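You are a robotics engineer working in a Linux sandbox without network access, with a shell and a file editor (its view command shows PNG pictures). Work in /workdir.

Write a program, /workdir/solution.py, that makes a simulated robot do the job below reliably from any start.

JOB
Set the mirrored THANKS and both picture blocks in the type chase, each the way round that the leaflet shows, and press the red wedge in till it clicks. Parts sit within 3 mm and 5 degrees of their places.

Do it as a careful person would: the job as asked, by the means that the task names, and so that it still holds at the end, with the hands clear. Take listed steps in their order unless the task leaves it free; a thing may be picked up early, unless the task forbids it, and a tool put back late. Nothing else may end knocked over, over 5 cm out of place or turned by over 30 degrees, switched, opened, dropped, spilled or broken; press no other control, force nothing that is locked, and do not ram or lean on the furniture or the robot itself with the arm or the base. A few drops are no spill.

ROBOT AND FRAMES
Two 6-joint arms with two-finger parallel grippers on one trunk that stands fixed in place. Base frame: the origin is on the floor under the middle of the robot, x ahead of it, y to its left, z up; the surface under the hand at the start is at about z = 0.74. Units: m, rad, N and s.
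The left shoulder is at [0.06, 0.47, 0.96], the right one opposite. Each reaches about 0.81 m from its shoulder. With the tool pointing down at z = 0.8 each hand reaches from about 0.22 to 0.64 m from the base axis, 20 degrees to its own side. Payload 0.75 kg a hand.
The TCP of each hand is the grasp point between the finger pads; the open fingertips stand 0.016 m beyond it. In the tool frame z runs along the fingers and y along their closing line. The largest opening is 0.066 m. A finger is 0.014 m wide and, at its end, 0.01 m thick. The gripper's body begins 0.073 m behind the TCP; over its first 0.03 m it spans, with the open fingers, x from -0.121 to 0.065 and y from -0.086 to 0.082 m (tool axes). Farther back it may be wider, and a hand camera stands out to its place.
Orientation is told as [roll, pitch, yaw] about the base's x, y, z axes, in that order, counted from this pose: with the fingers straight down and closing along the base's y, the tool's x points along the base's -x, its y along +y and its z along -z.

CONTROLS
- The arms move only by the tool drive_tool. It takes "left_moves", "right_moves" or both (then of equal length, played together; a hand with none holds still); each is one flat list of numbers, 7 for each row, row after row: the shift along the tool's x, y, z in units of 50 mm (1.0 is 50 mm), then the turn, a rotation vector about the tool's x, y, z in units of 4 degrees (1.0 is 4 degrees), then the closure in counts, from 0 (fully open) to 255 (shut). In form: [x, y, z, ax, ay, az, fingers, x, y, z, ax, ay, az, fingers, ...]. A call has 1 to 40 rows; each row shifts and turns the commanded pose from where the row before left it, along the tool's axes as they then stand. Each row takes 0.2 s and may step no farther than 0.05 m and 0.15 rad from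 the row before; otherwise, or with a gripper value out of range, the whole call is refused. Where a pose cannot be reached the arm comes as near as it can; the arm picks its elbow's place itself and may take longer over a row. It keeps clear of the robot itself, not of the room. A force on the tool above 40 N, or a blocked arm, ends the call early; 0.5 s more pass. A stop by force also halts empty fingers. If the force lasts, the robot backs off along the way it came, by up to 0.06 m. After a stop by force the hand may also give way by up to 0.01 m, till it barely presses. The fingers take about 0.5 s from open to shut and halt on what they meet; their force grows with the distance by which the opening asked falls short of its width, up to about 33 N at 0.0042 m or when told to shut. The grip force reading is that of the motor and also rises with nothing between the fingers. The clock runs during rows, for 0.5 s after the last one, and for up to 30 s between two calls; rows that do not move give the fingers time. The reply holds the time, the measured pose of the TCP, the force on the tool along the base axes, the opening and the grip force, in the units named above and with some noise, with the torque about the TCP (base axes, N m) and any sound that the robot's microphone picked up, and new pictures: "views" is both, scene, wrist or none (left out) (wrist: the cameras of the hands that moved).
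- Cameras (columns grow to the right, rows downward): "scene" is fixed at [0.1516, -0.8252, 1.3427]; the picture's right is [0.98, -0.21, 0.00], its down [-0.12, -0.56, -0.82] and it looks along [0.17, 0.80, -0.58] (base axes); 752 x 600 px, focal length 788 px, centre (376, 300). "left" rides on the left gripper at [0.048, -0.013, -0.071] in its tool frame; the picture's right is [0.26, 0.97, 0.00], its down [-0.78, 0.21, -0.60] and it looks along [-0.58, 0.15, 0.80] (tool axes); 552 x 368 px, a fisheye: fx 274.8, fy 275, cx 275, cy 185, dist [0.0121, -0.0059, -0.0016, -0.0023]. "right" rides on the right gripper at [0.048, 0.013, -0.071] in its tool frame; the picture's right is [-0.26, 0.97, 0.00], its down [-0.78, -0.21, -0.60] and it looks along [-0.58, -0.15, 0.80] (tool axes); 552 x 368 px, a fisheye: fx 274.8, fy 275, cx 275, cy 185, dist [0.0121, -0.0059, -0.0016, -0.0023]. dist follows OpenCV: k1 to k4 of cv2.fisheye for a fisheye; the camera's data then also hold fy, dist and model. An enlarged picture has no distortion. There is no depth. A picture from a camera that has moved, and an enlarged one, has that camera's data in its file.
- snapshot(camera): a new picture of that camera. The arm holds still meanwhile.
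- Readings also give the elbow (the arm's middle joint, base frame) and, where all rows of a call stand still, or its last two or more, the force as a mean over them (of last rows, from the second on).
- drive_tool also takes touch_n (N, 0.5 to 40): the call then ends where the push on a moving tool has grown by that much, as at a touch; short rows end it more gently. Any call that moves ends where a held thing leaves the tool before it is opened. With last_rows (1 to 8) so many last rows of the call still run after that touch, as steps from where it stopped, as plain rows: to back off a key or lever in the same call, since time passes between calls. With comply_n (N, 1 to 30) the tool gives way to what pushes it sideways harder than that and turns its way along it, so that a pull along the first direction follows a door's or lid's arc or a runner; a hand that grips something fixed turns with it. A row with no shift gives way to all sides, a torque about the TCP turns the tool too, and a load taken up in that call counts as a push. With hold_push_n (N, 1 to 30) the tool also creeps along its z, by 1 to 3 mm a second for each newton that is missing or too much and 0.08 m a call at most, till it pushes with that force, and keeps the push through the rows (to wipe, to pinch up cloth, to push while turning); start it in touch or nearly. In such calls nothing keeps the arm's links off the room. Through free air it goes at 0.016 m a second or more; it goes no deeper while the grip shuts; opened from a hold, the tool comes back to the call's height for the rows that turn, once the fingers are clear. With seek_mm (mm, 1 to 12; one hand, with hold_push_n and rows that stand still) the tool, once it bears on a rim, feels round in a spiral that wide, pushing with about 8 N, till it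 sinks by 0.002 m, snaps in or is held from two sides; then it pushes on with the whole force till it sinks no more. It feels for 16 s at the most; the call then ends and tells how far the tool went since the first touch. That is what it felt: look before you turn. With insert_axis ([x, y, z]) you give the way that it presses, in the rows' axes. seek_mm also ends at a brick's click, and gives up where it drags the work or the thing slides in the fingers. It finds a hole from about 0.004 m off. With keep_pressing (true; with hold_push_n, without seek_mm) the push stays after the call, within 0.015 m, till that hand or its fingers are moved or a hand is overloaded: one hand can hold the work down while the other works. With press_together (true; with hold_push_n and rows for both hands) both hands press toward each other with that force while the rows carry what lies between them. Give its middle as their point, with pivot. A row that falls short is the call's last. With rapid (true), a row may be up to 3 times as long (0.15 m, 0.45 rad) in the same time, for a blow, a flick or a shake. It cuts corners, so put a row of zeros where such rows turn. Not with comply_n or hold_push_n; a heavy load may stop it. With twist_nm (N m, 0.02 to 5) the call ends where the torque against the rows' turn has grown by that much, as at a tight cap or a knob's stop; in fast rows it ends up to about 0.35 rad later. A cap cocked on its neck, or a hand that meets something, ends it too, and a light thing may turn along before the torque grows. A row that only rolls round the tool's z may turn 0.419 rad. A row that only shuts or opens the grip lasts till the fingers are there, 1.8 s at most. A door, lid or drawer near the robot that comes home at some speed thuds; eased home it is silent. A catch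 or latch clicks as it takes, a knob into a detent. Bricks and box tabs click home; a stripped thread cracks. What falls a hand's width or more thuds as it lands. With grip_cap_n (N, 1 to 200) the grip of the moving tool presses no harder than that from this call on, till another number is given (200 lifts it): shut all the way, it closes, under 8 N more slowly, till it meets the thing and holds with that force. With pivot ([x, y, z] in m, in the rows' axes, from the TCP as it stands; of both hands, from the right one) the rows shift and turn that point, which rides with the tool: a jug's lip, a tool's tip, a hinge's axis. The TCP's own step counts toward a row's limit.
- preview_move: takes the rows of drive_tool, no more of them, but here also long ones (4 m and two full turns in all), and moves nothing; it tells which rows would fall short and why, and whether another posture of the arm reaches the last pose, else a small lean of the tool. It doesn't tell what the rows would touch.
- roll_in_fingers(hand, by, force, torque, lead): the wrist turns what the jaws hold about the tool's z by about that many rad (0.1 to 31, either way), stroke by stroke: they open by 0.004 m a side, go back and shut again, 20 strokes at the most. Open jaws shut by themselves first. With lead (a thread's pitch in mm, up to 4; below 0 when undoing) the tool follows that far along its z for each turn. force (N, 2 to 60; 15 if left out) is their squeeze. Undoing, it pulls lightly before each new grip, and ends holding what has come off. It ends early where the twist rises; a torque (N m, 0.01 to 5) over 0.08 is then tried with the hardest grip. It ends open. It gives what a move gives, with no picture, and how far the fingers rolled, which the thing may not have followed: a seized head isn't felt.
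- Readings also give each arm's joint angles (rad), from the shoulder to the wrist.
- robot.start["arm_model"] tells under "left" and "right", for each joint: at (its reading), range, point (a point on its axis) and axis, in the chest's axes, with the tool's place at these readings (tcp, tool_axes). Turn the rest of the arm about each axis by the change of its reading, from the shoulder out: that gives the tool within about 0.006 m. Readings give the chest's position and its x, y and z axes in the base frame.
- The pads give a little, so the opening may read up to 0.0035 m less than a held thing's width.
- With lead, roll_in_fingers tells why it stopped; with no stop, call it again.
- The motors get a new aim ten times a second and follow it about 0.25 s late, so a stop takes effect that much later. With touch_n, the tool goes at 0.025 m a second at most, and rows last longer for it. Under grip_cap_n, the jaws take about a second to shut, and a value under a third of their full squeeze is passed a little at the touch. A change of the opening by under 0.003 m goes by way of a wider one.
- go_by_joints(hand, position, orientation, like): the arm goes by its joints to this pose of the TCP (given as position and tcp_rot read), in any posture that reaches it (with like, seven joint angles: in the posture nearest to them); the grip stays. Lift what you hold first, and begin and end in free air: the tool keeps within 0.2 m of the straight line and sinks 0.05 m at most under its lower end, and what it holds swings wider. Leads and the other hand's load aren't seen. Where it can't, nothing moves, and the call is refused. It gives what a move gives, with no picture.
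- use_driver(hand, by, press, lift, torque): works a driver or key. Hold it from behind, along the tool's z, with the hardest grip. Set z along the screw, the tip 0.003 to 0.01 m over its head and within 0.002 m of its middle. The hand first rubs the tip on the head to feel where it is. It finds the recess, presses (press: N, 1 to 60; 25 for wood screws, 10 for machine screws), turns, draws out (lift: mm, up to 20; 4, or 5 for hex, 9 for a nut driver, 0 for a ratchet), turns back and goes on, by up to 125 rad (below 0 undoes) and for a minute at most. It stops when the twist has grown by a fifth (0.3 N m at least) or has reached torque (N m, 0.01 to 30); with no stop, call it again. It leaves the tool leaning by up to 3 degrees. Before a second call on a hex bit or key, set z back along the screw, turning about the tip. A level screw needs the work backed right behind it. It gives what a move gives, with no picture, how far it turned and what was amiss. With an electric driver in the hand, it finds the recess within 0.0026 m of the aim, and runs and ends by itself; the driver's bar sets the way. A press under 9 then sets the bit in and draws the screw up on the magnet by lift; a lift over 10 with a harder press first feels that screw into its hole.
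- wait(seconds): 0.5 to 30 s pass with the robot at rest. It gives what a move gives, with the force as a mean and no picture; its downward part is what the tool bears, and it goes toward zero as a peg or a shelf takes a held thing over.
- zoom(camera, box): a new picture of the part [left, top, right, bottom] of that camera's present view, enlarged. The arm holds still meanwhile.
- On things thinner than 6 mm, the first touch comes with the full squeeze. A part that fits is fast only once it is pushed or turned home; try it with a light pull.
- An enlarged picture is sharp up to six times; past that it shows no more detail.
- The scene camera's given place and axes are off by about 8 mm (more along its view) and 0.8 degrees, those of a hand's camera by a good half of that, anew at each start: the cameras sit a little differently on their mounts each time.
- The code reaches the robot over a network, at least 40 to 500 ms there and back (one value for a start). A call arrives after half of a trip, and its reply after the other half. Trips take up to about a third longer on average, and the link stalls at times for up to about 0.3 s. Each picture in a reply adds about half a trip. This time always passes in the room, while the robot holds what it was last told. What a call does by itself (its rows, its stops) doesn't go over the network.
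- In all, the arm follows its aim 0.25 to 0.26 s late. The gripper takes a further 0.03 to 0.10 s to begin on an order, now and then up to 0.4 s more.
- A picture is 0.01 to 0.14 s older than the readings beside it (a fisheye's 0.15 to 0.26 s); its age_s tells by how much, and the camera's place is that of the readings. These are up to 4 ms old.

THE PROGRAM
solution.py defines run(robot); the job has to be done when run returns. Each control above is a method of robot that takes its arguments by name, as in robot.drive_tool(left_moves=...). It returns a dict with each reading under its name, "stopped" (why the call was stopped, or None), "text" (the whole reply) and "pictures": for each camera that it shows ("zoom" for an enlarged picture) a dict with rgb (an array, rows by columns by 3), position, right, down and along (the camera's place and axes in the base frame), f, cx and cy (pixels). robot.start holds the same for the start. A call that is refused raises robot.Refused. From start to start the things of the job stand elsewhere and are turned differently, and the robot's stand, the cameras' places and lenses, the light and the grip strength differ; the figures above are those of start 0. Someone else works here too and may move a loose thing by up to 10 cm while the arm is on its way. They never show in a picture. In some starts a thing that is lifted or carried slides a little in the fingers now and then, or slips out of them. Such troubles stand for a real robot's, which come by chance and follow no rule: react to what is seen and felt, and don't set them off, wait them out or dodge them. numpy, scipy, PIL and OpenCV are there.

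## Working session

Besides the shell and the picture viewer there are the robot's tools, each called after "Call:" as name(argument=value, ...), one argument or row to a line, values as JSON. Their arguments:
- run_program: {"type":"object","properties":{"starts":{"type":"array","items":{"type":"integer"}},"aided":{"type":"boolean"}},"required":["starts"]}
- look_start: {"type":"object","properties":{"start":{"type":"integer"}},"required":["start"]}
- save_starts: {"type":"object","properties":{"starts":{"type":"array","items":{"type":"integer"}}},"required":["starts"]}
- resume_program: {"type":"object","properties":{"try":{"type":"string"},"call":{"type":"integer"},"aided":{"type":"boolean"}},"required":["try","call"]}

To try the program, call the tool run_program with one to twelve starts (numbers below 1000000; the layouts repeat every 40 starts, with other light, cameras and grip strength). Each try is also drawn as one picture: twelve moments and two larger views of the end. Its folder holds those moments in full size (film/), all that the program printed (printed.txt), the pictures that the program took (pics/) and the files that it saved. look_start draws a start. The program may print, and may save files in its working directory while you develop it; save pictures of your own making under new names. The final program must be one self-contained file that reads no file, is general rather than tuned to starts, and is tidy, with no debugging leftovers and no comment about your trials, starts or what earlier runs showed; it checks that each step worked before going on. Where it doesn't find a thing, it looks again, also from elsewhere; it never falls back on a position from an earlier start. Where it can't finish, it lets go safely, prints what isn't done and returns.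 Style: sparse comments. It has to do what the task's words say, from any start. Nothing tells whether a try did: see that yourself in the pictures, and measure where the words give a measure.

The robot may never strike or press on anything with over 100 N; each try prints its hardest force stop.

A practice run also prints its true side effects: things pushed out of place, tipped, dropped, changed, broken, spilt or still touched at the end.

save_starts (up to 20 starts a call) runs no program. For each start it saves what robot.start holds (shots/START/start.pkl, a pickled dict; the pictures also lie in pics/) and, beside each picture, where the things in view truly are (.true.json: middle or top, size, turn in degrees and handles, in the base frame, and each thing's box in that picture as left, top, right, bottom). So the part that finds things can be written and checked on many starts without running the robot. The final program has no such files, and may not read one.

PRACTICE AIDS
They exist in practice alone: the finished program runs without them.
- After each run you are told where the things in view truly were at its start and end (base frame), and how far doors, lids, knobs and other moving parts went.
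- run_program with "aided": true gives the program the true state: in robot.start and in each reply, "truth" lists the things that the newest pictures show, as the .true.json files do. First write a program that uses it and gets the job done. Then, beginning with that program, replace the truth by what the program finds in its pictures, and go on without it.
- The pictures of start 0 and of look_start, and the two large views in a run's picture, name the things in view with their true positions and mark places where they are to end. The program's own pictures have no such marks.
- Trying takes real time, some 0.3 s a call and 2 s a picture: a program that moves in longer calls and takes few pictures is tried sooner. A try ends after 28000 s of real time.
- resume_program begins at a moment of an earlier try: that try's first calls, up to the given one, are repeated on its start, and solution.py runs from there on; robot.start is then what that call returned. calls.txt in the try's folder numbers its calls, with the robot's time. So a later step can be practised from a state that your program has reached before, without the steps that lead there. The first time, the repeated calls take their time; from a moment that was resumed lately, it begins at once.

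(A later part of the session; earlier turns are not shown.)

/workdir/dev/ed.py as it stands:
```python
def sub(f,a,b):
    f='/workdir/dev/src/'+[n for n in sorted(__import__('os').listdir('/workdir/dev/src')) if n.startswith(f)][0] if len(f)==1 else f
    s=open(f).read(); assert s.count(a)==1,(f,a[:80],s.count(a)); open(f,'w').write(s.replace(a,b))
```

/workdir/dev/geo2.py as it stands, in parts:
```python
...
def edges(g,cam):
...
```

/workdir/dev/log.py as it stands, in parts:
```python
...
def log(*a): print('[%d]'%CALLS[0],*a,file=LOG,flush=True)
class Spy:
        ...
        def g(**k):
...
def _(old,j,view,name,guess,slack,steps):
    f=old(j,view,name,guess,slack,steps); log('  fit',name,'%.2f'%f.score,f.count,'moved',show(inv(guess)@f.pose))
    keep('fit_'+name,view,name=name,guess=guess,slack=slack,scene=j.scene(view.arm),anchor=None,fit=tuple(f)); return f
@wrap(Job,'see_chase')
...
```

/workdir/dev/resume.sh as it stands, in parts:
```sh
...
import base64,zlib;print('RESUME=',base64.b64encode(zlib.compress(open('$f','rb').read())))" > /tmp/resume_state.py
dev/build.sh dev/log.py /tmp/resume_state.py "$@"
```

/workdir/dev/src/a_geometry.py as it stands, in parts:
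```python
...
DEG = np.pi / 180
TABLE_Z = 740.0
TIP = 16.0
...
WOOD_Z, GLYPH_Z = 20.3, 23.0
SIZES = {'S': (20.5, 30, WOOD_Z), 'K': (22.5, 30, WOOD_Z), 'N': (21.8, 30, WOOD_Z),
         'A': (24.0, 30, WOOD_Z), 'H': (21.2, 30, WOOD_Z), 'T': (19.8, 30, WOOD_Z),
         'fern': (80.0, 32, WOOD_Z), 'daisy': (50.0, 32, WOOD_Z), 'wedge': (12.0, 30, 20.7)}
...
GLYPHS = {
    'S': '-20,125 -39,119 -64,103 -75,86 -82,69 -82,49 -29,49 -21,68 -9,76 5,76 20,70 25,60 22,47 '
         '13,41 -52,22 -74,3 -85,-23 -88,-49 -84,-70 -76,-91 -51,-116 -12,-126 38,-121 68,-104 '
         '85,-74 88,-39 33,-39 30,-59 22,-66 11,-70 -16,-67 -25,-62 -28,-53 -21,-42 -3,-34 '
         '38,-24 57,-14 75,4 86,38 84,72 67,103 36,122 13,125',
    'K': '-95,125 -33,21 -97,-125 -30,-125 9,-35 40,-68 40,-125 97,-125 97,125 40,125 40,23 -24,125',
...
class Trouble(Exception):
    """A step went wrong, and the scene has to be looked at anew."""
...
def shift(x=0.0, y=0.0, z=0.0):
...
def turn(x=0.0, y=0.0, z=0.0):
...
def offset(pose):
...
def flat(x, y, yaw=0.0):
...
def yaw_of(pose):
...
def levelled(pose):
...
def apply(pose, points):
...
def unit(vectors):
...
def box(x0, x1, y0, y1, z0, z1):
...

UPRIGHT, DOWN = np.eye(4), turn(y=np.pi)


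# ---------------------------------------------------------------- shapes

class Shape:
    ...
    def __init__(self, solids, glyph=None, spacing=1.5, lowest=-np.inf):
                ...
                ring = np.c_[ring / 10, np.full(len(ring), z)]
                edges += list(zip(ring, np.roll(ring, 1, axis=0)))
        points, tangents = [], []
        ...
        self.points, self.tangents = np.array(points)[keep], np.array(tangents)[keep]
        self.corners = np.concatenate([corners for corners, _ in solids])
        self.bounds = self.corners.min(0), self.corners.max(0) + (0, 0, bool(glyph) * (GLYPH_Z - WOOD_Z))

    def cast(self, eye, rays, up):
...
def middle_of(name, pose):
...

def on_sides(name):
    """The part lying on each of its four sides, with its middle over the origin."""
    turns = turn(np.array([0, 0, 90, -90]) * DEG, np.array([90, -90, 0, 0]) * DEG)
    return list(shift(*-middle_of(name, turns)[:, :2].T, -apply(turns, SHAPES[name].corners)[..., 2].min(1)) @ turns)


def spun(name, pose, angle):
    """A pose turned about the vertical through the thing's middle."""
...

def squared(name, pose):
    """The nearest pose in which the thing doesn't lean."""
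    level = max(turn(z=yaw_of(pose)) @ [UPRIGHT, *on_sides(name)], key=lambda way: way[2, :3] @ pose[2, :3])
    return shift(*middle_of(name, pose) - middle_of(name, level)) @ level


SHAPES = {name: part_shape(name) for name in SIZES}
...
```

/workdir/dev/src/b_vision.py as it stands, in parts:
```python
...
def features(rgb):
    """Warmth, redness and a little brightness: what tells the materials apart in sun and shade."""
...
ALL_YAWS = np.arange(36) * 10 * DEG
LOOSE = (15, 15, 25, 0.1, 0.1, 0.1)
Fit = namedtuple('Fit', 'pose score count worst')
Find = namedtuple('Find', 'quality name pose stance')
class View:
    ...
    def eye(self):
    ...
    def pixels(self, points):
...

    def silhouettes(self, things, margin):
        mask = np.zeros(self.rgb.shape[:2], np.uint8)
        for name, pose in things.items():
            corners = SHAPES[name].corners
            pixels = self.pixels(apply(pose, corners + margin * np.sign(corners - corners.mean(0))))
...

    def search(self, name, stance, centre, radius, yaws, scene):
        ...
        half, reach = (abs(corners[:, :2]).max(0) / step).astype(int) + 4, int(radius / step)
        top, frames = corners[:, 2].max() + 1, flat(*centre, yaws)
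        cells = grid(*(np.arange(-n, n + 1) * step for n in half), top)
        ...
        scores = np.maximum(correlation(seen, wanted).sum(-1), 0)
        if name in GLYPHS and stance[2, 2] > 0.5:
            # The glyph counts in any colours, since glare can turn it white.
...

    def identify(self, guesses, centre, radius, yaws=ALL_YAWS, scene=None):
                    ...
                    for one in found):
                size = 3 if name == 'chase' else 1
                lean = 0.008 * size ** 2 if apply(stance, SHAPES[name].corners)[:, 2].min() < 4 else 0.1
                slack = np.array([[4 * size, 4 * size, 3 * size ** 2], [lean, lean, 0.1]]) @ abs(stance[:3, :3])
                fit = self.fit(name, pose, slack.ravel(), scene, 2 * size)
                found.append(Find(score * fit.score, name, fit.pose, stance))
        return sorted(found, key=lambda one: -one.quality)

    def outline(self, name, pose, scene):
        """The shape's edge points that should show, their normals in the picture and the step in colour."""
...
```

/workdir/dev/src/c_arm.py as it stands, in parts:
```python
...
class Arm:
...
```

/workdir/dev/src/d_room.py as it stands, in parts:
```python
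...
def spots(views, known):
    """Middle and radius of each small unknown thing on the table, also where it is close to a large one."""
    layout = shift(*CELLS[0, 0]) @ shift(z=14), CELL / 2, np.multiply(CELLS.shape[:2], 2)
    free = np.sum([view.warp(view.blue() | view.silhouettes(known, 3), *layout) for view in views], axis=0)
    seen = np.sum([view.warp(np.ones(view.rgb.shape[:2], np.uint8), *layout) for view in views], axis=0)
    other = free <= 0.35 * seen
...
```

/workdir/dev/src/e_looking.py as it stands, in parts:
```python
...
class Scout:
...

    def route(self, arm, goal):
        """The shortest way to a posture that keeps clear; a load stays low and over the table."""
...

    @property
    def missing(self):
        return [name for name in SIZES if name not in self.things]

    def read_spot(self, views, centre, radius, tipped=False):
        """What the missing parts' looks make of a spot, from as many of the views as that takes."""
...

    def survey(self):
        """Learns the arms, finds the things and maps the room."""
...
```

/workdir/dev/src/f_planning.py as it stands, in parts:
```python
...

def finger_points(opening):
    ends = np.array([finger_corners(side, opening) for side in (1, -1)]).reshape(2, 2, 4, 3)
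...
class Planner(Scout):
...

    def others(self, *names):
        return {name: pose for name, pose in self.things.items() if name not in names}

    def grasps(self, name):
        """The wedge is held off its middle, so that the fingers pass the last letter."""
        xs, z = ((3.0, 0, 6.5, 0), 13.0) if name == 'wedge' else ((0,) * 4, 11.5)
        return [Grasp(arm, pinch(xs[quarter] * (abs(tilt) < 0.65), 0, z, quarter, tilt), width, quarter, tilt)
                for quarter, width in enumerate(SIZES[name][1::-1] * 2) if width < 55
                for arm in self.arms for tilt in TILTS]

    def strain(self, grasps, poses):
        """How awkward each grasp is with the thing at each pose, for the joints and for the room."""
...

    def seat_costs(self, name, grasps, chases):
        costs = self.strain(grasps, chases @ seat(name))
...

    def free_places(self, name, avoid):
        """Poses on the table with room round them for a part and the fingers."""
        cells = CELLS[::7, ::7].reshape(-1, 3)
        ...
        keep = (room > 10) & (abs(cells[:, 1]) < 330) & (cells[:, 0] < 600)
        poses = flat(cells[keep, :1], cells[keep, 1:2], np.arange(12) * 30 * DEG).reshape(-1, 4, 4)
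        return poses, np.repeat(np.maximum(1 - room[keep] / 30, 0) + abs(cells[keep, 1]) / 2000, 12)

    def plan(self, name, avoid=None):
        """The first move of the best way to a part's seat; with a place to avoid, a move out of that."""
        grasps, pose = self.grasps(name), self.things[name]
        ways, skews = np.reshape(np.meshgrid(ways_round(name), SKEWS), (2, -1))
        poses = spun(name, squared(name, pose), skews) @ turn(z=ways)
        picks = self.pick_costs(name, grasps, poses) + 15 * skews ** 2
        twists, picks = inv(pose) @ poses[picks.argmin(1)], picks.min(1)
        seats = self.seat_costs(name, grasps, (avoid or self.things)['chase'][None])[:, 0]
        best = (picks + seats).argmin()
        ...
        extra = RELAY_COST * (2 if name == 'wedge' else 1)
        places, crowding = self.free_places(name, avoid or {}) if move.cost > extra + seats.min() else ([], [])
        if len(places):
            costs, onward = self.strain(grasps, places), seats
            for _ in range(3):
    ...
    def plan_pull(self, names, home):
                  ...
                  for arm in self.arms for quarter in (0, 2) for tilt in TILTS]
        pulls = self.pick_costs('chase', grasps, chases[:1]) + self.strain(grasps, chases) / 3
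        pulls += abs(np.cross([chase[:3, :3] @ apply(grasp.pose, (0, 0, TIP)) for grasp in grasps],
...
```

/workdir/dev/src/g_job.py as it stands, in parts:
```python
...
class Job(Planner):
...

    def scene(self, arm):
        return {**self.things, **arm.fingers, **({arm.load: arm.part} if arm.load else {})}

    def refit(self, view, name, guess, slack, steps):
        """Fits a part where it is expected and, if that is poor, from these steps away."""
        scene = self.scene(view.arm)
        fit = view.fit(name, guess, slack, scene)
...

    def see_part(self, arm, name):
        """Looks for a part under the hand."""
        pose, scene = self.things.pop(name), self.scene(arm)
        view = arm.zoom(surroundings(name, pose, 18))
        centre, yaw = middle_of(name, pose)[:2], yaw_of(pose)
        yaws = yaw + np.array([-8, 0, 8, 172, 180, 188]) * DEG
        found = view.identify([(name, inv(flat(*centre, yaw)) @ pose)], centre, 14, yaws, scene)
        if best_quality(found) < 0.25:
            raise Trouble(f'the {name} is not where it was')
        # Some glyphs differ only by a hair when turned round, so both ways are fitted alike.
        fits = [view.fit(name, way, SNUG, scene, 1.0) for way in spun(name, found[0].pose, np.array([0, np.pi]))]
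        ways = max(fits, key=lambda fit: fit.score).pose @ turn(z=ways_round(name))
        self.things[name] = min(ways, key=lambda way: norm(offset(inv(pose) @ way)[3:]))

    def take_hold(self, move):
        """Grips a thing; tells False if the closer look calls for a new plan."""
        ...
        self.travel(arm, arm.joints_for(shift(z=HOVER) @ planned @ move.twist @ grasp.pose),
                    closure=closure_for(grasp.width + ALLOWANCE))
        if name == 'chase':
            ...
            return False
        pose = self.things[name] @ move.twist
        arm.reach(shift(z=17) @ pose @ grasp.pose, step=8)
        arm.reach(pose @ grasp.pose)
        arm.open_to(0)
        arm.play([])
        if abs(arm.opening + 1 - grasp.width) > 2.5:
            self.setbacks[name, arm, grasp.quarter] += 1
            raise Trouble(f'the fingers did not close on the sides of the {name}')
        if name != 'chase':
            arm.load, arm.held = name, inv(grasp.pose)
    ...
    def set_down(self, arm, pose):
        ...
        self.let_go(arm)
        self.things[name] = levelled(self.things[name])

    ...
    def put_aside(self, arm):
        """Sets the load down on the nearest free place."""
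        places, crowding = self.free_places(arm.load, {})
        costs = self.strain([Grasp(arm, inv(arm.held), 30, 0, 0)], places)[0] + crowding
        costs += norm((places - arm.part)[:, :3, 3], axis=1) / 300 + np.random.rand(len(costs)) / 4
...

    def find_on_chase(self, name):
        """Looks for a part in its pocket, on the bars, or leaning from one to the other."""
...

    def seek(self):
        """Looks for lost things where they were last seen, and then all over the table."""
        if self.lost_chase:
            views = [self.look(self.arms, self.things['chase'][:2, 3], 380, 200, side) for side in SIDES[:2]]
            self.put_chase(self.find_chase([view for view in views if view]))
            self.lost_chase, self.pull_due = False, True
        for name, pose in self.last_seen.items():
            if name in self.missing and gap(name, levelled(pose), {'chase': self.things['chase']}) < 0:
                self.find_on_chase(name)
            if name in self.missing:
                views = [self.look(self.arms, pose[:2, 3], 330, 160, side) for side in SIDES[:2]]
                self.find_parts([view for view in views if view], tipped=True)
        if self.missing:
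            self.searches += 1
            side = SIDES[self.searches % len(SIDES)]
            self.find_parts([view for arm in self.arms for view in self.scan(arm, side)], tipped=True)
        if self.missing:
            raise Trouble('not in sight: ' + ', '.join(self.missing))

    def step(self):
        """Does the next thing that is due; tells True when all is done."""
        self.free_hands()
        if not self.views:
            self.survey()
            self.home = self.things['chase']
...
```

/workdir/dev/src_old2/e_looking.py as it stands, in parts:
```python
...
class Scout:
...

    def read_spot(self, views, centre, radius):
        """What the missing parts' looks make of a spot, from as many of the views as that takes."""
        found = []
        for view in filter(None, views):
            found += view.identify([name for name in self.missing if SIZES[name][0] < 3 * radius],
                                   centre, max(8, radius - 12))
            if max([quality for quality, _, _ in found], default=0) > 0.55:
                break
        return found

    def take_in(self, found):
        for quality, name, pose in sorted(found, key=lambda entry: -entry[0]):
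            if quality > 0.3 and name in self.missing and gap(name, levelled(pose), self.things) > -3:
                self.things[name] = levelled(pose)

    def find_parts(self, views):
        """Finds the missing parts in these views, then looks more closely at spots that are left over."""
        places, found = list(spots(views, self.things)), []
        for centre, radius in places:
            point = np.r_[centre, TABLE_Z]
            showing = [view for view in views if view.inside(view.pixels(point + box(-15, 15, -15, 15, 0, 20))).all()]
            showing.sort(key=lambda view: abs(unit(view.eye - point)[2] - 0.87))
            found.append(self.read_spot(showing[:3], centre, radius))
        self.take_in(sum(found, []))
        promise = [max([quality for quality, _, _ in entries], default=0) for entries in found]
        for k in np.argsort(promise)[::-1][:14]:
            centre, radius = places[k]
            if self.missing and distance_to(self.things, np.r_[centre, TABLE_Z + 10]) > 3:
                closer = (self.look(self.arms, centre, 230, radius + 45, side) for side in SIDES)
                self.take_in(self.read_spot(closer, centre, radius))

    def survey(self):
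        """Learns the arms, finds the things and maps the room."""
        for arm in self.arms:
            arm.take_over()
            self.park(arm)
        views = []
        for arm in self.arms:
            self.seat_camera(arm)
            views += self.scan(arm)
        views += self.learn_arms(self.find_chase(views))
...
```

View /workdir/v/m.png

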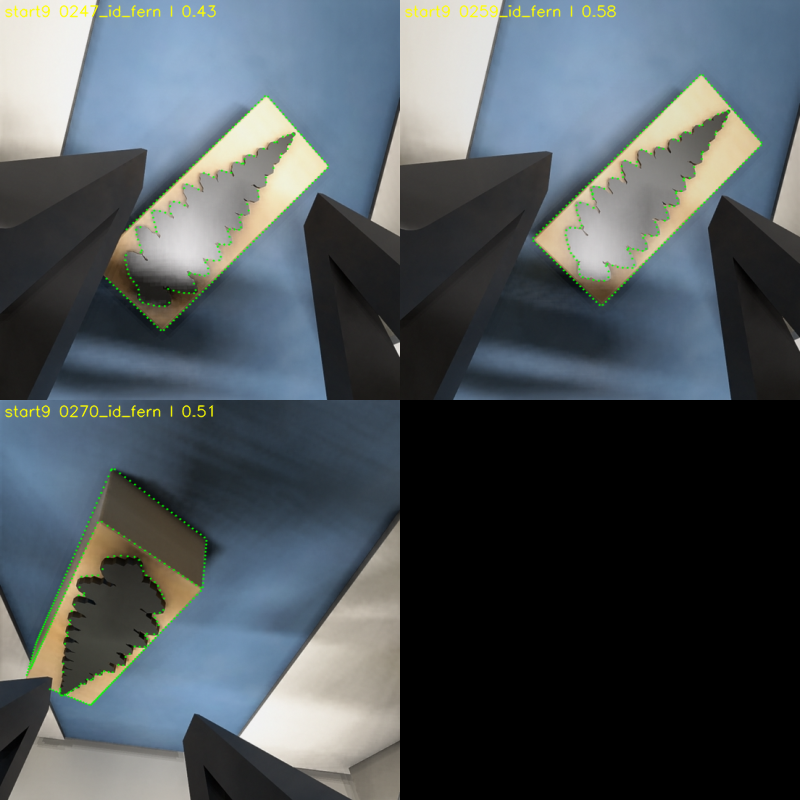

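```bash
cd /workdir && grep -A4 "MOVE.*skew" runs/02[5-9]*/log.txt | grep -E "MOVE.*skew|opening" | cut -c6-110
```

```text
025_start1/log.txt:[281] MOVE fern 5.5 l q2 t33 skew ->415,-50 from [586. 121.] cpu 108
025_start1/log.txt-[289]   opening 30.8 -0.5 0.0 -0.1 0.0 0.0 0.0
025_start1/log.txt:[378] MOVE wedge 2.2 r q0 t26 skew from [383. 117.] cpu 124
025_start1/log.txt-[386]   opening 29.2 0.8 0.0 -4.2 0.0 -0.0 0.0
026_start14/log.txt:[441] MOVE daisy 3.7 r q2 t33 skew18 ->380,20 from [ 277. -228.] cpu 176
026_start14/log.txt-[448]   opening 30.8 -2.0 0.0 2.0 0.0 0.0 0.0
026_start9/log.txt:[316] MOVE fern 7.9 l q2 t33 skew32 ->520,265 from [646. 292.] cpu 101
026_start9/log.txt-[323]   opening 30.7 -4.8 0.0 -4.5 0.0 0.0 0.0
029_start16/log.txt:[192] MOVE T 6.6 l q0 t-35 skew18 ->415,-15 from [612. 183.] cpu 73
029_start16/log.txt-[200]   opening 29.1 -2.1 0.0 -0.8 0.0 0.0 0.0
029_start5/log.txt:[377] MOVE daisy 2.9 l q2 t33 skew18 from [ 416. -120.] cpu 120
029_start5/log.txt-[385]   opening 30.7 -1.2 0.0 -1.1 0.0 0.0 0.0
029_start9/log.txt:[244] MOVE fern 7.9 l q2 t33 skew33 ->520,265 from [646. 292.] cpu 82
029_start9/log.txt-[254]   opening 0.0 
029_start9/log.txt:[257] MOVE fern 8.3 l q2 t33 skew32 ->520,265 from [645. 293.] cpu 83
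029_start9/log.txt-[265]   opening 0.0 
029_start9/log.txt:[268] MOVE fern 6.8 l q0 t-35 skew18 ->520,265 from [654. 284.] cpu 84
029_start9/log.txt-[278]   opening 30.5 -0.3 0.0 -0.2 0.0 0.0 0.0
```

```bash
cd /workdir && python - <<'E'
exec(open('dev/ed.py').read())
# ---- geometry
sub('a','''def on_sides(name):
    """The part lying on each of its four sides, with its middle over the origin."""
    turns = turn(np.array([0, 0, 90, -90]) * DEG, np.array([90, -90, 0, 0]) * DEG)
    return list(shift(*-middle_of(name, turns)[:, :2].T, -apply(turns, SHAPES[name].corners)[..., 2].min(1)) @ turns)
''','''def stances(name, turns=FACES):
    """The part turned in these ways, and standing with its middle over the origin."""
    return shift(*-middle_of(name, turns)[:, :2].T, -apply(turns, SHAPES[name].hull)[..., 2].min(1)) @ turns


def resting(name, pose):
    """The nearest pose in which the part lies flat on the table."""
    stance = max(stances(name), key=lambda stance: stance[2, :3] @ pose[2, :3])
    return flat(*middle_of(name, pose)[:2], yaw_of(pose @ inv(stance))) @ stance
''')
sub('a','''def squared(name, pose):
    """The nearest pose in which the thing doesn't lean."""
    level = max(turn(z=yaw_of(pose)) @ [UPRIGHT, *on_sides(name)], key=lambda way: way[2, :3] @ pose[2, :3])
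    return shift(*middle_of(name, pose) - middle_of(name, level)) @ level
''','''def squared(name, pose):
    """The nearest pose in which the part doesn't lean."""
    level = resting(name, pose)
    return shift(*middle_of(name, pose) - middle_of(name, level)) @ level
''')
sub('a',"UPRIGHT, DOWN = np.eye(4), turn(y=np.pi)\n",'''UPRIGHT, DOWN = np.eye(4), turn(y=np.pi)
# Turns that lay a part on each of its faces, and that lean it from there onto each of its edges.
FACES = turn(np.array([0, 0, 0, 90, -90, 180]) * DEG, np.array([0, 90, -90, 0, 0, 0]) * DEG)
EDGES = (turn(np.array([30, -30, 0, 0]) * DEG, np.array([0, 0, 30, -30]) * DEG) @ FACES[:, None]).reshape(-1, 4, 4)
''')
sub('a','''        self.corners = np.concatenate([corners for corners, _ in solids])
        self.bounds = self.corners.min(0), self.corners.max(0) + (0, 0, bool(glyph) * (GLYPH_Z - WOOD_Z))
''','''        corners = np.concatenate([corners for corners, _ in solids] + edges)
        self.corners = corners[ConvexHull(corners).vertices]
        self.bounds = corners.min(0), corners.max(0)
''')
sub('a',"SHAPES[name].hull","SHAPES[name].corners")
sub('a',"                edges += list(zip(ring, np.roll(ring, 1, axis=0)))","                edges += list(np.stack([ring, np.roll(ring, 1, axis=0)], 1))")
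E
grep -n "\.corners" dev/src/*
```

```text
dev/src/a_geometry.py:159:        self.corners = corners[ConvexHull(corners).vertices]
dev/src/a_geometry.py:213:    return shift(*-middle_of(name, turns)[:, :2].T, -apply(turns, SHAPES[name].corners)[..., 2].min(1)) @ turns
dev/src/b_vision.py:95:            corners = SHAPES[name].corners
dev/src/b_vision.py:103:        corners = apply(stance, SHAPES[name].corners)
dev/src/b_vision.py:137:                lean = 0.008 * size ** 2 if apply(stance, SHAPES[name].corners)[:, 2].min() < 4 else 0.1
dev/src/e_looking.py:24:        lowest = apply(arm.held, SHAPES[arm.load].corners) if loaded else box(-5, 5, -35, 35, TIP, TIP)
dev/src/g_job.py:119:        chase, bottom = self.things['chase'], apply(arm.part, SHAPES[arm.load].corners)[:, 2].min()
```

```bash
cd /workdir && python - <<'E'
exec(open('dev/ed.py').read())
sub('b',"top, frames = corners[:, 2].max() + 1, flat(*centre, yaws)","top, frames = corners[:, 2].max() - 1, flat(*centre, yaws)")
sub('b',"if name in GLYPHS and stance[2, 2] > 0.5:","if name in GLYPHS and stance[2, 2] > 0.95:")
sub('b','''                size = 3 if name == 'chase' else 1
                lean = 0.008 * size ** 2 if apply(stance, SHAPES[name].corners)[:, 2].min() < 4 else 0.1
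                slack = np.array([[4 * size, 4 * size, 3 * size ** 2], [lean, lean, 0.1]]) @ abs(stance[:3, :3])
                fit = self.fit(name, pose, slack.ravel(), scene, 2 * size)
''','''                level = abs(stance[2, :3]).max() > 0.998 and apply(stance, SHAPES[name].corners)[:, 2].min() < 4
                if name == 'chase':
                    fit = self.fit(name, pose, LOOSE, scene, 6)
                elif level:
                    fit = self.fit(name, pose, (np.reshape(LEVEL, (2, 3)) @ abs(stance[:3, :3])).ravel(), scene, 2)
                else:
                    fit = self.fit(name, self.fit(name, pose, FREE, scene).pose, FREE, scene, 2)
''')
sub('b',"LOOSE = (15, 15, 25, 0.1, 0.1, 0.1)\n","LOOSE, LEVEL, FREE = (12, 12, 25, 0.08, 0.08, 0.1), (4, 4, 3, 0.008, 0.008, 0.1), (6, 6, 6, 0.2, 0.2, 0.2)\n")
sub('b','''    def silhouettes(self, things, margin):''','''    def warm(self):
        """The pixels at or near wood or red."""
        warmth = self.features[..., 0] - min(np.median(self.features[..., 0]), 0.02).clip(-0.02)
        return cv2.dilate((warmth > 0.085).astype(np.uint8), None, iterations=int(3 * self.focal / (self.eye[2] - TABLE_Z)))

    def silhouettes(self, things, margin):''')
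sub('b','''    def outline(self, name, pose, scene):''','''    def recognise(self, name, pose, radius, yaws, scene):
        """Looks for a part near a pose, and turned by these angles from it."""
        centre, yaw = middle_of(name, pose)[:2], yaw_of(pose)
        return self.identify([(name, inv(flat(*centre, yaw)) @ pose)], centre, radius, yaw + np.array(yaws) * DEG, scene)

    def outline(self, name, pose, scene):''')
sub('d','''    """Middle and radius of each small unknown thing on the table, also where it is close to a large one."""
    layout = shift(*CELLS[0, 0]) @ shift(z=14), CELL / 2, np.multiply(CELLS.shape[:2], 2)
    free = np.sum([view.warp(view.blue() | view.silhouettes(known, 3), *layout) for view in views], axis=0)
''','''    """Middle and radius of each small unknown thing on the table or the chase, also close to a large one."""
    layout = shift(*CELLS[0, 0]) @ shift(z=14), CELL / 2, np.multiply(CELLS.shape[:2], 2)
    parts = {name: pose for name, pose in known.items() if name != 'chase'}
    free = np.sum([view.warp(view.blue() | view.silhouettes(parts, 3) | view.silhouettes(known, 3) & ~view.warm(), *layout)
                   for view in views], axis=0)
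''')
s=open('dev/src/e_looking.py').read()
a=s.index('    def read_spot('); b=s.index('    def survey(')
s=s[:a]+'''    def read_spot(self, views, centre, radius):
        """What the missing parts' looks make of a spot, from as many of the views as that takes."""
        guesses = [(name, UPRIGHT) for name in self.missing if SIZES[name][0] < 3 * radius]
        found = []
        for view in filter(None, views):
            found += view.identify(guesses, centre, max(8, radius - 12))
            if best_quality(found) > 0.55:
                break
        return found

    def take_in(self, found):
        for quality, name, pose, _ in sorted(found, key=lambda one: -one.quality):
            if quality > 0.3 and name in self.missing and distance_to(self.things, middle_of(name, pose)) > 2:
                self.things[name] = levelled(pose)

    def find_parts(self, views):
        """Finds the missing parts in these views, then looks more closely at spots that are left over."""
        places, found = list(spots(views, self.things)), []
        for centre, radius in places:
            point = np.r_[centre, TABLE_Z]
            showing = [view for view in views if view.inside(view.pixels(point + box(-15, 15, -15, 15, 0, 20))).all()]
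            showing.sort(key=lambda view: abs(unit(view.eye - point)[2] - 0.87))
            found.append(self.read_spot(showing[:3], centre, radius))
        self.take_in([one for entries in found for one in entries])
        for k in np.argsort([-best_quality(entries) for entries in found])[:14]:
            centre, radius = places[k]
            if self.missing and distance_to(self.things, np.r_[centre, TABLE_Z + 10]) > 3:
                closer = (self.look(self.arms, centre, 230, radius + 45, side) for side in SIDES[:2])
                self.take_in(self.read_spot(closer, centre, radius))

    def examine(self, names, centre, radius):
        """Views a spot from several sides for one of these parts, which may have come to rest in any way."""
        base = shift(z=10 * (distance_to({'chase': self.things['chase']}, np.r_[centre, TABLE_Z + 5]) < 0))
        views = [self.look(self.arms, centre, 170, radius + 45, side) for side in SIDES[:3]]
        views = [(view, self.scene(view.arm, view.q)) for view in views if view]
        best = Find(0.3, None, None, None)
        for turns in (FACES[:1], FACES[1:], EDGES):
            guesses = [(name, stance) for name in names for stance in base @ stances(name, turns)]
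            for view, scene in views[:2]:
                for one in view.identify(guesses, centre, max(12, radius - 10), scene=scene)[:4]:
                    seen = [other.recognise(one.name, one.pose, 8, [0], around) for other, around in views]
                    quality = np.mean([best_quality(found) for found in seen])
                    if quality > best.quality and distance_to(self.things, middle_of(one.name, one.pose)) > 2:
                        best = one._replace(quality=quality)
            if best.quality > 0.55:
                break
        if best.name:
            self.things[best.name] = best.pose

    def find_lost(self, names, views, near):
        """Examines the spots that are new in these views, the nearest to a point first."""
        places = [place for place in spots(views, self.things) if look_up(self.room.inland, np.r_[place[0], 0]) > 0]
        for centre, radius in sorted(places, key=lambda place: norm(place[0] - near))[:4]:
            lost = [name for name in names if name in self.missing and SIZES[name][0] < 4 * radius]
            if lost and distance_to(self.others('chase'), np.r_[centre, TABLE_Z + 10]) > 3:
                self.examine(lost, centre, radius)

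'''+s[b:]
s=s.replace('''    def route(self, arm, goal):''','''    def others(self, *names):
        return {name: pose for name, pose in self.things.items() if name not in names}

    def scene(self, arm, q):
        """All that is known to show to an arm's camera."""
        tool = arm.tool_at(q)
        fingers = {side: tool @ shift(y=side * arm.opening / 2) for side in (1, -1)}
        return {**self.things, **fingers, **({arm.load: tool @ arm.held} if arm.load else {})}

    def route(self, arm, goal):''')
open('dev/src/e_looking.py','w').write(s)
sub('c','''    @property
    def fingers(self):
        return {side: self.tool @ shift(y=side * self.opening / 2) for side in (1, -1)}

''','')
sub('f','''    def others(self, *names):
        return {name: pose for name, pose in self.things.items() if name not in names}

''','')
sub('g','''    def scene(self, arm):
        return {**self.things, **arm.fingers, **({arm.load: arm.part} if arm.load else {})}

''','')
import re
s=open('dev/src/e_looking.py').read()
s=s.replace('''    def scene(self, arm, q):
        """All that is known to show to an arm's camera."""
        tool = arm.tool_at(q)
''','''    def scene(self, view):
        """All that is known to be before a view's camera."""
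        arm, tool = view.arm, view.arm.tool_at(view.q)
''').replace('self.scene(view.arm, view.q)','self.scene(view)')
open('dev/src/e_looking.py','w').write(s)
s=open('dev/src/g_job.py').read()
s=s.replace('self.scene(view.arm)','self.scene(view)')
a=s.index('    def see_part('); b=s.index('    def take_hold(')
s=s[:a]+'''    def see_part(self, arm, name):
        """Looks for a part under the hand."""
        pose = self.things.pop(name)
        view = arm.zoom(surroundings(name, pose, 18))
        ways = np.array([0, 180] if pose[2, 2] > 0.8 else [0])
        found = view.recognise(name, pose, 14, np.add.outer(ways, (-8, 0, 8)).ravel(), self.scene(view))
        if best_quality(found) < 0.25:
            raise Trouble(f'the {name} is not where it was')
        # Some glyphs differ only by a hair when turned round, so both ways are fitted alike.
        fits = [view.fit(name, way, SNUG, self.scene(view), 1.0) for way in spun(name, found[0].pose, ways * DEG)]
        alike = max(fits, key=lambda fit: fit.score).pose @ turn(z=ways_round(name))
        self.things[name] = min(alike, key=lambda way: norm(offset(inv(pose) @ way)[3:]))

'''+s[b:]
a=s.index('    def find_on_chase('); b=s.index('    def step(')
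s=s[:a]+'''    def seek(self):
        """Looks for lost things where they were last seen, and then all over the table."""
        if self.lost_chase:
            views = [self.look(self.arms, self.things['chase'][:2, 3], 380, 200, side) for side in SIDES[:2]]
            self.put_chase(self.find_chase([view for view in views if view]))
            self.lost_chase, self.pull_due = False, True
        lost = [name for name in self.missing if name in self.last_seen]
        for name in lost:
            near = middle_of(name, self.last_seen[name])[:2]
            if name in self.missing and gap(name, resting(name, self.last_seen[name]), {'chase': self.things['chase']}) < -5:
                self.examine([name], near, SIZES[name][0] / 2 + 10)
            if name in self.missing:
                views = [self.look(self.arms, near, 330, 160, side) for side in SIDES[:2]]
                self.find_lost(lost, [view for view in views if view], near)
        if self.missing:
            self.searches += 1
            views = [view for arm in self.arms for view in self.scan(arm, SIDES[self.searches % len(SIDES)])]
            self.find_lost(lost, views, self.things['chase'][:2, 3])
            if set(self.missing) - set(lost):
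                self.find_parts(views)
        if self.missing:
            raise Trouble('not in sight: ' + ', '.join(self.missing))

'''+s[b:]
s=s.replace("self.things[name] = levelled(self.things[name])","self.things[name] = resting(name, self.things[name])")
s=s.replace("closure=closure_for(grasp.width + ALLOWANCE))","closure=closure_for(opening_for(grasp, move.twist)))")
s=s.replace("places, crowding = self.free_places(arm.load, {})","places, crowding = self.free_places(arm.load, {}, FACES)")
s=s.replace("self.strain([Grasp(arm, inv(arm.held), 30, 0, 0)], places)[0] + crowding","self.strain([Grasp(arm, inv(arm.held), 0, 0, 0)], places)[0] + crowding")
open('dev/src/g_job.py','w').write(s)

s=open('dev/src/f_planning.py').read()
a=s.index('    def strain('); b=s.index('    def seat_costs(')
s=s[:a]+'''    def grasps_all_round(self, name):
        """Grasps for turning a part over: along each of its axes, from any side, and of no use at its seat."""
        low, high = SHAPES[name].bounds
        axes = turn(np.array([0, 0, 0, 0, 90, -90]) * DEG, 0, np.array([0, 90, 180, 270, 0, 0]) * DEG)
        widths = abs(axes[:, :3, 1]) @ (high - low - (0, 0, 1))
        return [Grasp(arm, shift(*(low + high) / 2) @ axes[k] @ turn(y=tilt) @ shift(z=1 - TIP), widths[k], 5 + 2 * k, tilt)
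                for k in np.flatnonzero(widths < 55) for arm in self.arms for tilt in np.arange(24) * 15 * DEG]

    def strain(self, grasps, poses):
        """How awkward each grasp is with the thing at each pose, for the joints and for the room."""
        costs = np.full((len(grasps), len(poses)), np.inf)
        for row, grasp in zip(costs, grasps):
            heights = poses[:, 2] @ grasp.pose
            tips = heights @ (0, 0, TIP, 1) - 5 * abs(heights[:, 0])
            fit = np.flatnonzero((heights[:, 2] < -0.5) & (abs(heights[:, 1]) < 0.6) & (tips > TABLE_Z + 1))
            if len(fit):
                tools = shift(z=[[0], [HOVER]]) @ poses[fit] @ grasp.pose
                margin = grasp.arm.margin(grasp.arm.joints_for(tools)).min(0)
                fit, tools, margin = fit[margin > 0.05], tools[:, margin > 0.05], margin[margin > 0.05]
                clearance = self.room.clearance(tools).min(0)
                cost = 0.6 * np.maximum(1.25 - margin / 0.2, 0) ** 2 + np.maximum(1 - clearance / 18, 0) ** 2
                cost += 0.4 * (np.arcsin(heights[fit, 0]) / 0.6 - 0.15) ** 2
                row[fit] = np.where(clearance > -10, cost, np.inf)
        return costs

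    def pick_costs(self, name, grasps, twists):
        """What it costs to take a thing by each grasp, if the closing fingers have to twist it so."""
        poses, others = self.things[name] @ twists, self.others(name)
        costs = self.strain(grasps, poses)
        for row, grasp in zip(costs, grasps):
            for k in np.flatnonzero(row < np.inf):
                tool = poses[k] @ grasp.pose
                points = apply(tool, finger_points(opening_for(grasp, twists[k])))
                hand = distance_to(others, apply(tool, HAND_BALLS[:, :3])) - HAND_BALLS[:, 3]
                room = min(distance_to(others, points).min(), hand.min())
                row[k] += 2 * max(1 - room / 4, 0) ** 2 + 0.4 * self.setbacks[name, grasp.arm, grasp.quarter]
                if points[:, 2].min() < TABLE_Z + 0.5 or name == 'chase' and room < 0:
                    row[k] = np.inf
        return costs

'''+s[b:]
s=s.replace('''    def free_places(self, name, avoid):
        """Poses on the table with room round them for a part and the fingers."""''','''    def free_places(self, name, avoid, turns):
        """Poses on the table with room round them for a part and the fingers, and what each costs."""''')
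s=s.replace('''        poses = flat(cells[keep, :1], cells[keep, 1:2], np.arange(12) * 30 * DEG).reshape(-1, 4, 4)
        return poses, np.repeat(np.maximum(1 - room[keep] / 30, 0) + abs(cells[keep, 1]) / 2000, 12)
''','''        frames = flat(cells[keep, :1], cells[keep, 1:2], np.arange(12) * 30 * DEG).reshape(-1, 1, 4, 4)
        poses = (frames @ stances(name, turns)).reshape(-1, 4, 4)
        crowding = np.maximum(1 - room[keep] / 30, 0) + abs(cells[keep, 1]) / 2000
        return poses, np.repeat(crowding, 12 * len(turns)) + 1 - poses[:, 2, 2]
''')
s=s.replace('''        grasps, pose = self.grasps(name), self.things[name]
        ways, skews = np.reshape(np.meshgrid(ways_round(name), SKEWS), (2, -1))
        poses = spun(name, squared(name, pose), skews) @ turn(z=ways)
        picks = self.pick_costs(name, grasps, poses) + 15 * skews ** 2
        twists, picks = inv(pose) @ poses[picks.argmin(1)], picks.min(1)
''','''        pose = self.things[name]
        upright = pose[2, 2] > 0.93
        grasps = self.grasps(name) + ([] if upright else self.grasps_all_round(name))
        twists = inv(pose) @ np.r_[spun(name, squared(name, pose), SKEWS), [pose][upright:] * np.ones((1, 4, 4))]
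        twisting = [15 * norm(offset(twist)[3:]) ** 2 for twist in twists]
        twists = (twists @ turn(z=ways_round(name))[:, None]).reshape(-1, 4, 4)
        picks = self.pick_costs(name, grasps, twists) + np.resize(twisting, len(twists))
        twists, picks = twists[picks.argmin(1)], picks.min(1)
''')
s=s.replace("np.r_[spun(name, squared(name, pose), SKEWS), [pose][upright:] * np.ones((1, 4, 4))]","np.array([*spun(name, squared(name, pose), SKEWS), *[pose] * (not upright)])")
s=s.replace('''        places, crowding = self.free_places(name, avoid or {}) if move.cost > extra + seats.min() else ([], [])
        if len(places):
''','''        places, crowding = self.free_places(name, avoid or {}, FACES[:1] if upright else FACES)
        if len(places) and move.cost > extra + seats.min():
''')
s=s.replace("self.pick_costs('chase', grasps, chases[:1])","self.pick_costs('chase', grasps, UPRIGHT[None])")
s=s.replace('''def finger_points(opening):''','''def opening_for(grasp, twist):
    """How wide the fingers must be to pass a thing that they are to twist into the grasp."""
    closing = grasp.pose[:3, 1]
    square = min(abs(closing @ twist[:3, :3] @ closing), 1)
    return min((grasp.width + 20 * np.sqrt(1 - square ** 2)) / square + ALLOWANCE, 66)


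def finger_points(opening):''')
open('dev/src/f_planning.py','w').write(s)
s=open('dev/log.py').read().replace('j.scene(view.arm)','j.scene(view)')
open('dev/log.py','w').write(s)
E
python - <<'E'
exec(open('/workdir/dev/sv.py').read())
j=revived('runs/029_start14/s/0142.pkl')
def sh(m,t): g=m.grasp; print('%.1fs cost %.2f'%(time.time()-t,m.cost),g.arm.hand,g.quarter,round(g.tilt/DEG),show(m.twist),None if m.to is None else (m.to[:3,3].round(),m.to[2,:3].round()),'tool z',(j.things[m.name]@m.twist@g.pose)[:3,2])
def roll(name):
    for k in range(5):
        t=time.time(); m=j.plan(name); sh(m,t)
        if m.to is None or m.cost==np.inf: break
        j.things[name]=m.to
roll('K')
for name in ('N','fern','wedge','daisy'):
  p0=j.things[name]
  for st in stances(name)[[1,3,5]]:
    print(name,st[2,:3]); j.things[name]=levelled(p0)@st; roll(name)
  j.things[name]=p0
E
```

```text
3.0s cost 8.20 left 15 90 0.0 0.0 0.0 0.0 -0.0 0.0 (array([386., 275., 751.]), array([-1.,  0.,  0.])) tool z [ 0.01 -0.02 -1.  ]
2.9s cost 8.05 left 15 90 0.0 0.0 0.0 -0.0 0.0 0.0 (array([386., 275., 751.]), array([-1.,  0.,  0.])) tool z [ 0. -0. -1.]
2.9s cost 8.05 left 15 90 0.0 0.0 0.0 -0.0 0.0 0.0 (array([386., 275., 751.]), array([-1.,  0.,  0.])) tool z [ 0. -0. -1.]
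3.0s cost 8.05 left 15 90 0.0 0.0 0.0 -0.0 0.0 0.0 (array([386., 275., 751.]), array([-1.,  0.,  0.])) tool z [ 0. -0. -1.]
2.8s cost 8.05 left 15 90 0.0 0.0 0.0 -0.0 0.0 0.0 (array([386., 275., 751.]), array([-1.,  0.,  0.])) tool z [ 0. -0. -1.]
N [-1.  0.  0.]
3.2s cost 10.74 right 5 300 0.0 0.0 -0.0 0.0 -0.0 180.0 (array([ 380., -214.,  751.]), array([1., 0., 0.])) tool z [-0.5   0.03 -0.87]
4.8s cost 6.04 right 0 39 0.0 0.0 0.0 0.0 0.0 0.0 (array([415.,  55., 740.]), array([0., 0., 1.])) tool z [ 0.    0.78 -0.63]
0.6s cost 0.14 left 0 18 -0.0 0.0 0.0 0.0 0.0 0.0 None tool z [ 0.27  0.15 -0.95]
N [0. 1. 0.]
4.2s cost 9.94 right 13 30 0.0 0.0 0.0 0.0 -0.0 -0.0 (array([ 450., -178.,  755.]), array([0., 1., 0.])) tool z [-0.5   0.03 -0.87]
4.4s cost 5.62 right 1 39 0.0 0.0 0.0 0.0 0.0 0.0 (array([ 450., -190.,  740.]), array([0., 0., 1.])) tool z [-0.    0.78 -0.63]
0.6s cost 0.44 right 0 26 0.0 0.0 0.0 0.0 0.0 0.0 None tool z [ 0.44 -0.   -0.9 ]
N [ 0.  0. -1.]
4.3s cost inf right 0 -55 0.0 0.0 -0.0 0.0 -0.0 0.0 None tool z [-0.82  0.04  0.57]
fern [-1.  0.  0.]
1.8s cost 5.56 right 15 90 0.0 -0.0 0.0 -0.0 0.0 0.0 (array([380., -26., 780.]), array([-1.,  0.,  0.])) tool z [ 0.  0. -1.]
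2.0s cost 2.66 left 2 33 0.0 0.0 0.0 0.0 0.0 0.0 None tool z [-0.   -0.84 -0.54]
fern [0. 1. 0.]
1.7s cost 9.17 right 13 0 -0.0 0.0 0.0 0.0 0.0 0.0 (array([ 390., -219.,  756.]), array([0., 1., 0.])) tool z [ 0. -0. -1.]
1.7s cost 6.70 right 13 315 -0.0 0.0 -0.0 0.0 0.0 0.0 (array([ 380., -306.,  780.]), array([1., 0., 0.])) tool z [-0.35  0.61 -0.71]
1.9s cost 2.29 right 0 33 0.0 0.0 -0.0 0.0 0.0 0.0 None tool z [-0.   -0.84 -0.54]
fern [ 0.  0. -1.]
1.8s cost 10.57 right 5 0 0.0 0.0 0.0 -0.0 0.0 -0.0 (array([ 380., -225.,  763.]), array([ 0.,  0., -1.])) tool z [ 0. -0. -1.]
1.7s cost 7.12 right 5 315 0.0 0.0 0.0 0.0 0.0 0.0 (array([ 456., -305.,  780.]), array([1., 0., 0.])) tool z [-0.   -0.71 -0.71]
1.9s cost 2.29 right 0 33 0.0 0.0 0.0 0.0 0.0 0.0 None tool z [ 0.42 -0.73 -0.54]
wedge [-1.  0.  0.]
5.6s cost 8.84 right 0 44 0.0 0.0 0.0 -0.0 0.0 180.0 (array([ 380., -155.,  740.]), array([0., 0., 1.])) tool z [ 0.03  0.72 -0.69]
0.8s cost 0.10 right 2 0 0.0 0.0 0.0 0.0 0.0 0.0 None tool z [ 0.  0. -1.]
wedge [0. 1. 0.]
5.5s cost 10.22 right 13 15 0.0 0.0 0.0 0.0 0.0 0.0 (array([ 450., -180.,  755.]), array([0., 1., 0.])) tool z [-0.01 -0.26 -0.97]
5.3s cost 6.36 right 3 39 0.0 0.0 0.0 0.0 0.0 180.0 (array([ 415., -190.,  740.]), array([0., 0., 1.])) tool z [-0.    0.78 -0.63]
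0.8s cost 0.10 right 2 0 -0.0 -0.0 0.0 0.0 0.0 0.0 None tool z [ 0.  0. -1.]
wedge [ 0.  0. -1.]
4.8s cost inf right 0 -55 0.0 0.0 0.0 0.0 0.0 -0.0 None tool z [-0.03 -0.82  0.57]
daisy [-1.  0.  0.]
2.1s cost 9.01 right 9 300 0.0 -3.6 0.6 -18.0 0.0 0.0 (array([ 380., -214.,  765.]), array([-1.,  0.,  0.])) tool z [-0.5   0.01 -0.87]
2.2s cost 4.20 right 2 39 0.0 0.0 0.0 0.0 0.0 0.0 (array([ 380., -190.,  740.]), array([0., 0., 1.])) tool z [ 0.    0.78 -0.63]
0.3s cost 0.15 right 0 10 0.0 0.0 0.0 0.0 0.0 0.0 None tool z [-0.   -0.17 -0.98]
daisy [0. 1. 0.]
2.0s cost 10.04 right 13 30 -3.6 0.0 0.6 0.0 18.0 0.0 (array([ 345., -272.,  756.]), array([0., 1., 0.])) tool z [-0.5   0.01 -0.87]
2.2s cost 6.77 right 1 39 3.6 0.0 0.6 0.0 -18.0 -0.0 (array([ 345., -260.,  740.]), array([0., 0., 1.])) tool z [-0.24 -0.74 -0.63]
0.3s cost 0.15 right 0 10 -0.0 -0.0 0.0 0.0 0.0 0.0 None tool z [-0.15  0.09 -0.98]
daisy [ 0.  0. -1.]
2.0s cost 10.93 right 9 315 0.0 0.0 0.0 0.0 0.0 -0.0 (array([ 380., -214.,  765.]), array([-1.,  0.,  0.])) tool z [-0.67  0.24 -0.71]
2.1s cost 4.20 right 2 39 0.0 0.0 0.0 0.0 0.0 0.0 (array([ 380., -190.,  740.]), array([0., 0., 1.])) tool z [ 0.    0.78 -0.63]
0.3s cost 0.15 right 0 10 0.0 0.0 0.0 0.0 0.0 0.0 None tool z [-0.   -0.17 -0.98]
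```

```bash
cd /workdir && ls dev dev/src runs && wc -l dev/src/* && cat dev/build.sh
```

```text
dev:
build.sh
c1.py
c10.py
c11.py
c12.py
c13.py
c14.py
c15.py
c2.py
c3.py
c4.py
c5.py
c6.py
c7.py
c8.py
c9.py
cal1.pkl
cal1.py
cal2.py
common.py
ed.py
geo1.py
geo2.py
glyph1.py
glyph2.py
hand1.py
harness.py
lag.py
lag2.py
lay.py
lay2.py
lib.py
log.py
polys.pkl
pose0.pkl
poses.pkl
rect.pkl
resume.sh
show1.py
show2.py
show3.py
show4.py
show5.py
src
src_old1
src_old2
src_old3
src_old4
sum.py
survey.py
sv.py
t1.py
t10.py
t11.py
t12.py
t13.py
t14.py
t15.py
t16.py
t17.py
t18.py
t2.py
t3.py
t4.py
t5.py
t6.py
t7.py
t8.py
t9.py
tries.py
trk.py
x1.py
x2.py
x3.py
x4.py

dev/src:
a_geometry.py
b_vision.py
c_arm.py
d_room.py
e_looking.py
f_planning.py
g_job.py

runs:
002_start1
004_start1
005_start0
006_start0
007_start0
008_start0
009_start0
010_start0
010_start11
010_start21
010_start40
011_start0
012_start0
013_start0
014_start33
015_start1
015_start12
015_start34
016_start1
016_start12
016_start34
017_start1
017_start12
017_start25
017_start28
017_start3
017_start34
017_start37
017_start4
018_start0
019_start0
020_start0
021_start0
022_start0
022_start3
023_start0
024_start0
025_start0
025_start1
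025_start11
025_start12
025_start21
025_start3
026_start10
026_start13
026_start14
026_start15
026_start2
026_start5
026_start6
026_start7
026_start8
026_start9
027_start7
028_start7
029_start0
029_start12
029_start14
029_start16
029_start17
029_start18
029_start21
029_start5
029_start7
029_start9
  237 dev/src/a_geometry.py
  222 dev/src/b_vision.py
  223 dev/src/c_arm.py
  120 dev/src/d_room.py
  225 dev/src/e_looking.py
  182 dev/src/f_planning.py
  376 dev/src/g_job.py
 1585 total
#!/bin/bash
# usage: build.sh [extra files appended]
cd /workdir; cat dev/src/*.py "$@" > solution.py; python -m py_compile solution.py && wc -l solution.py
```

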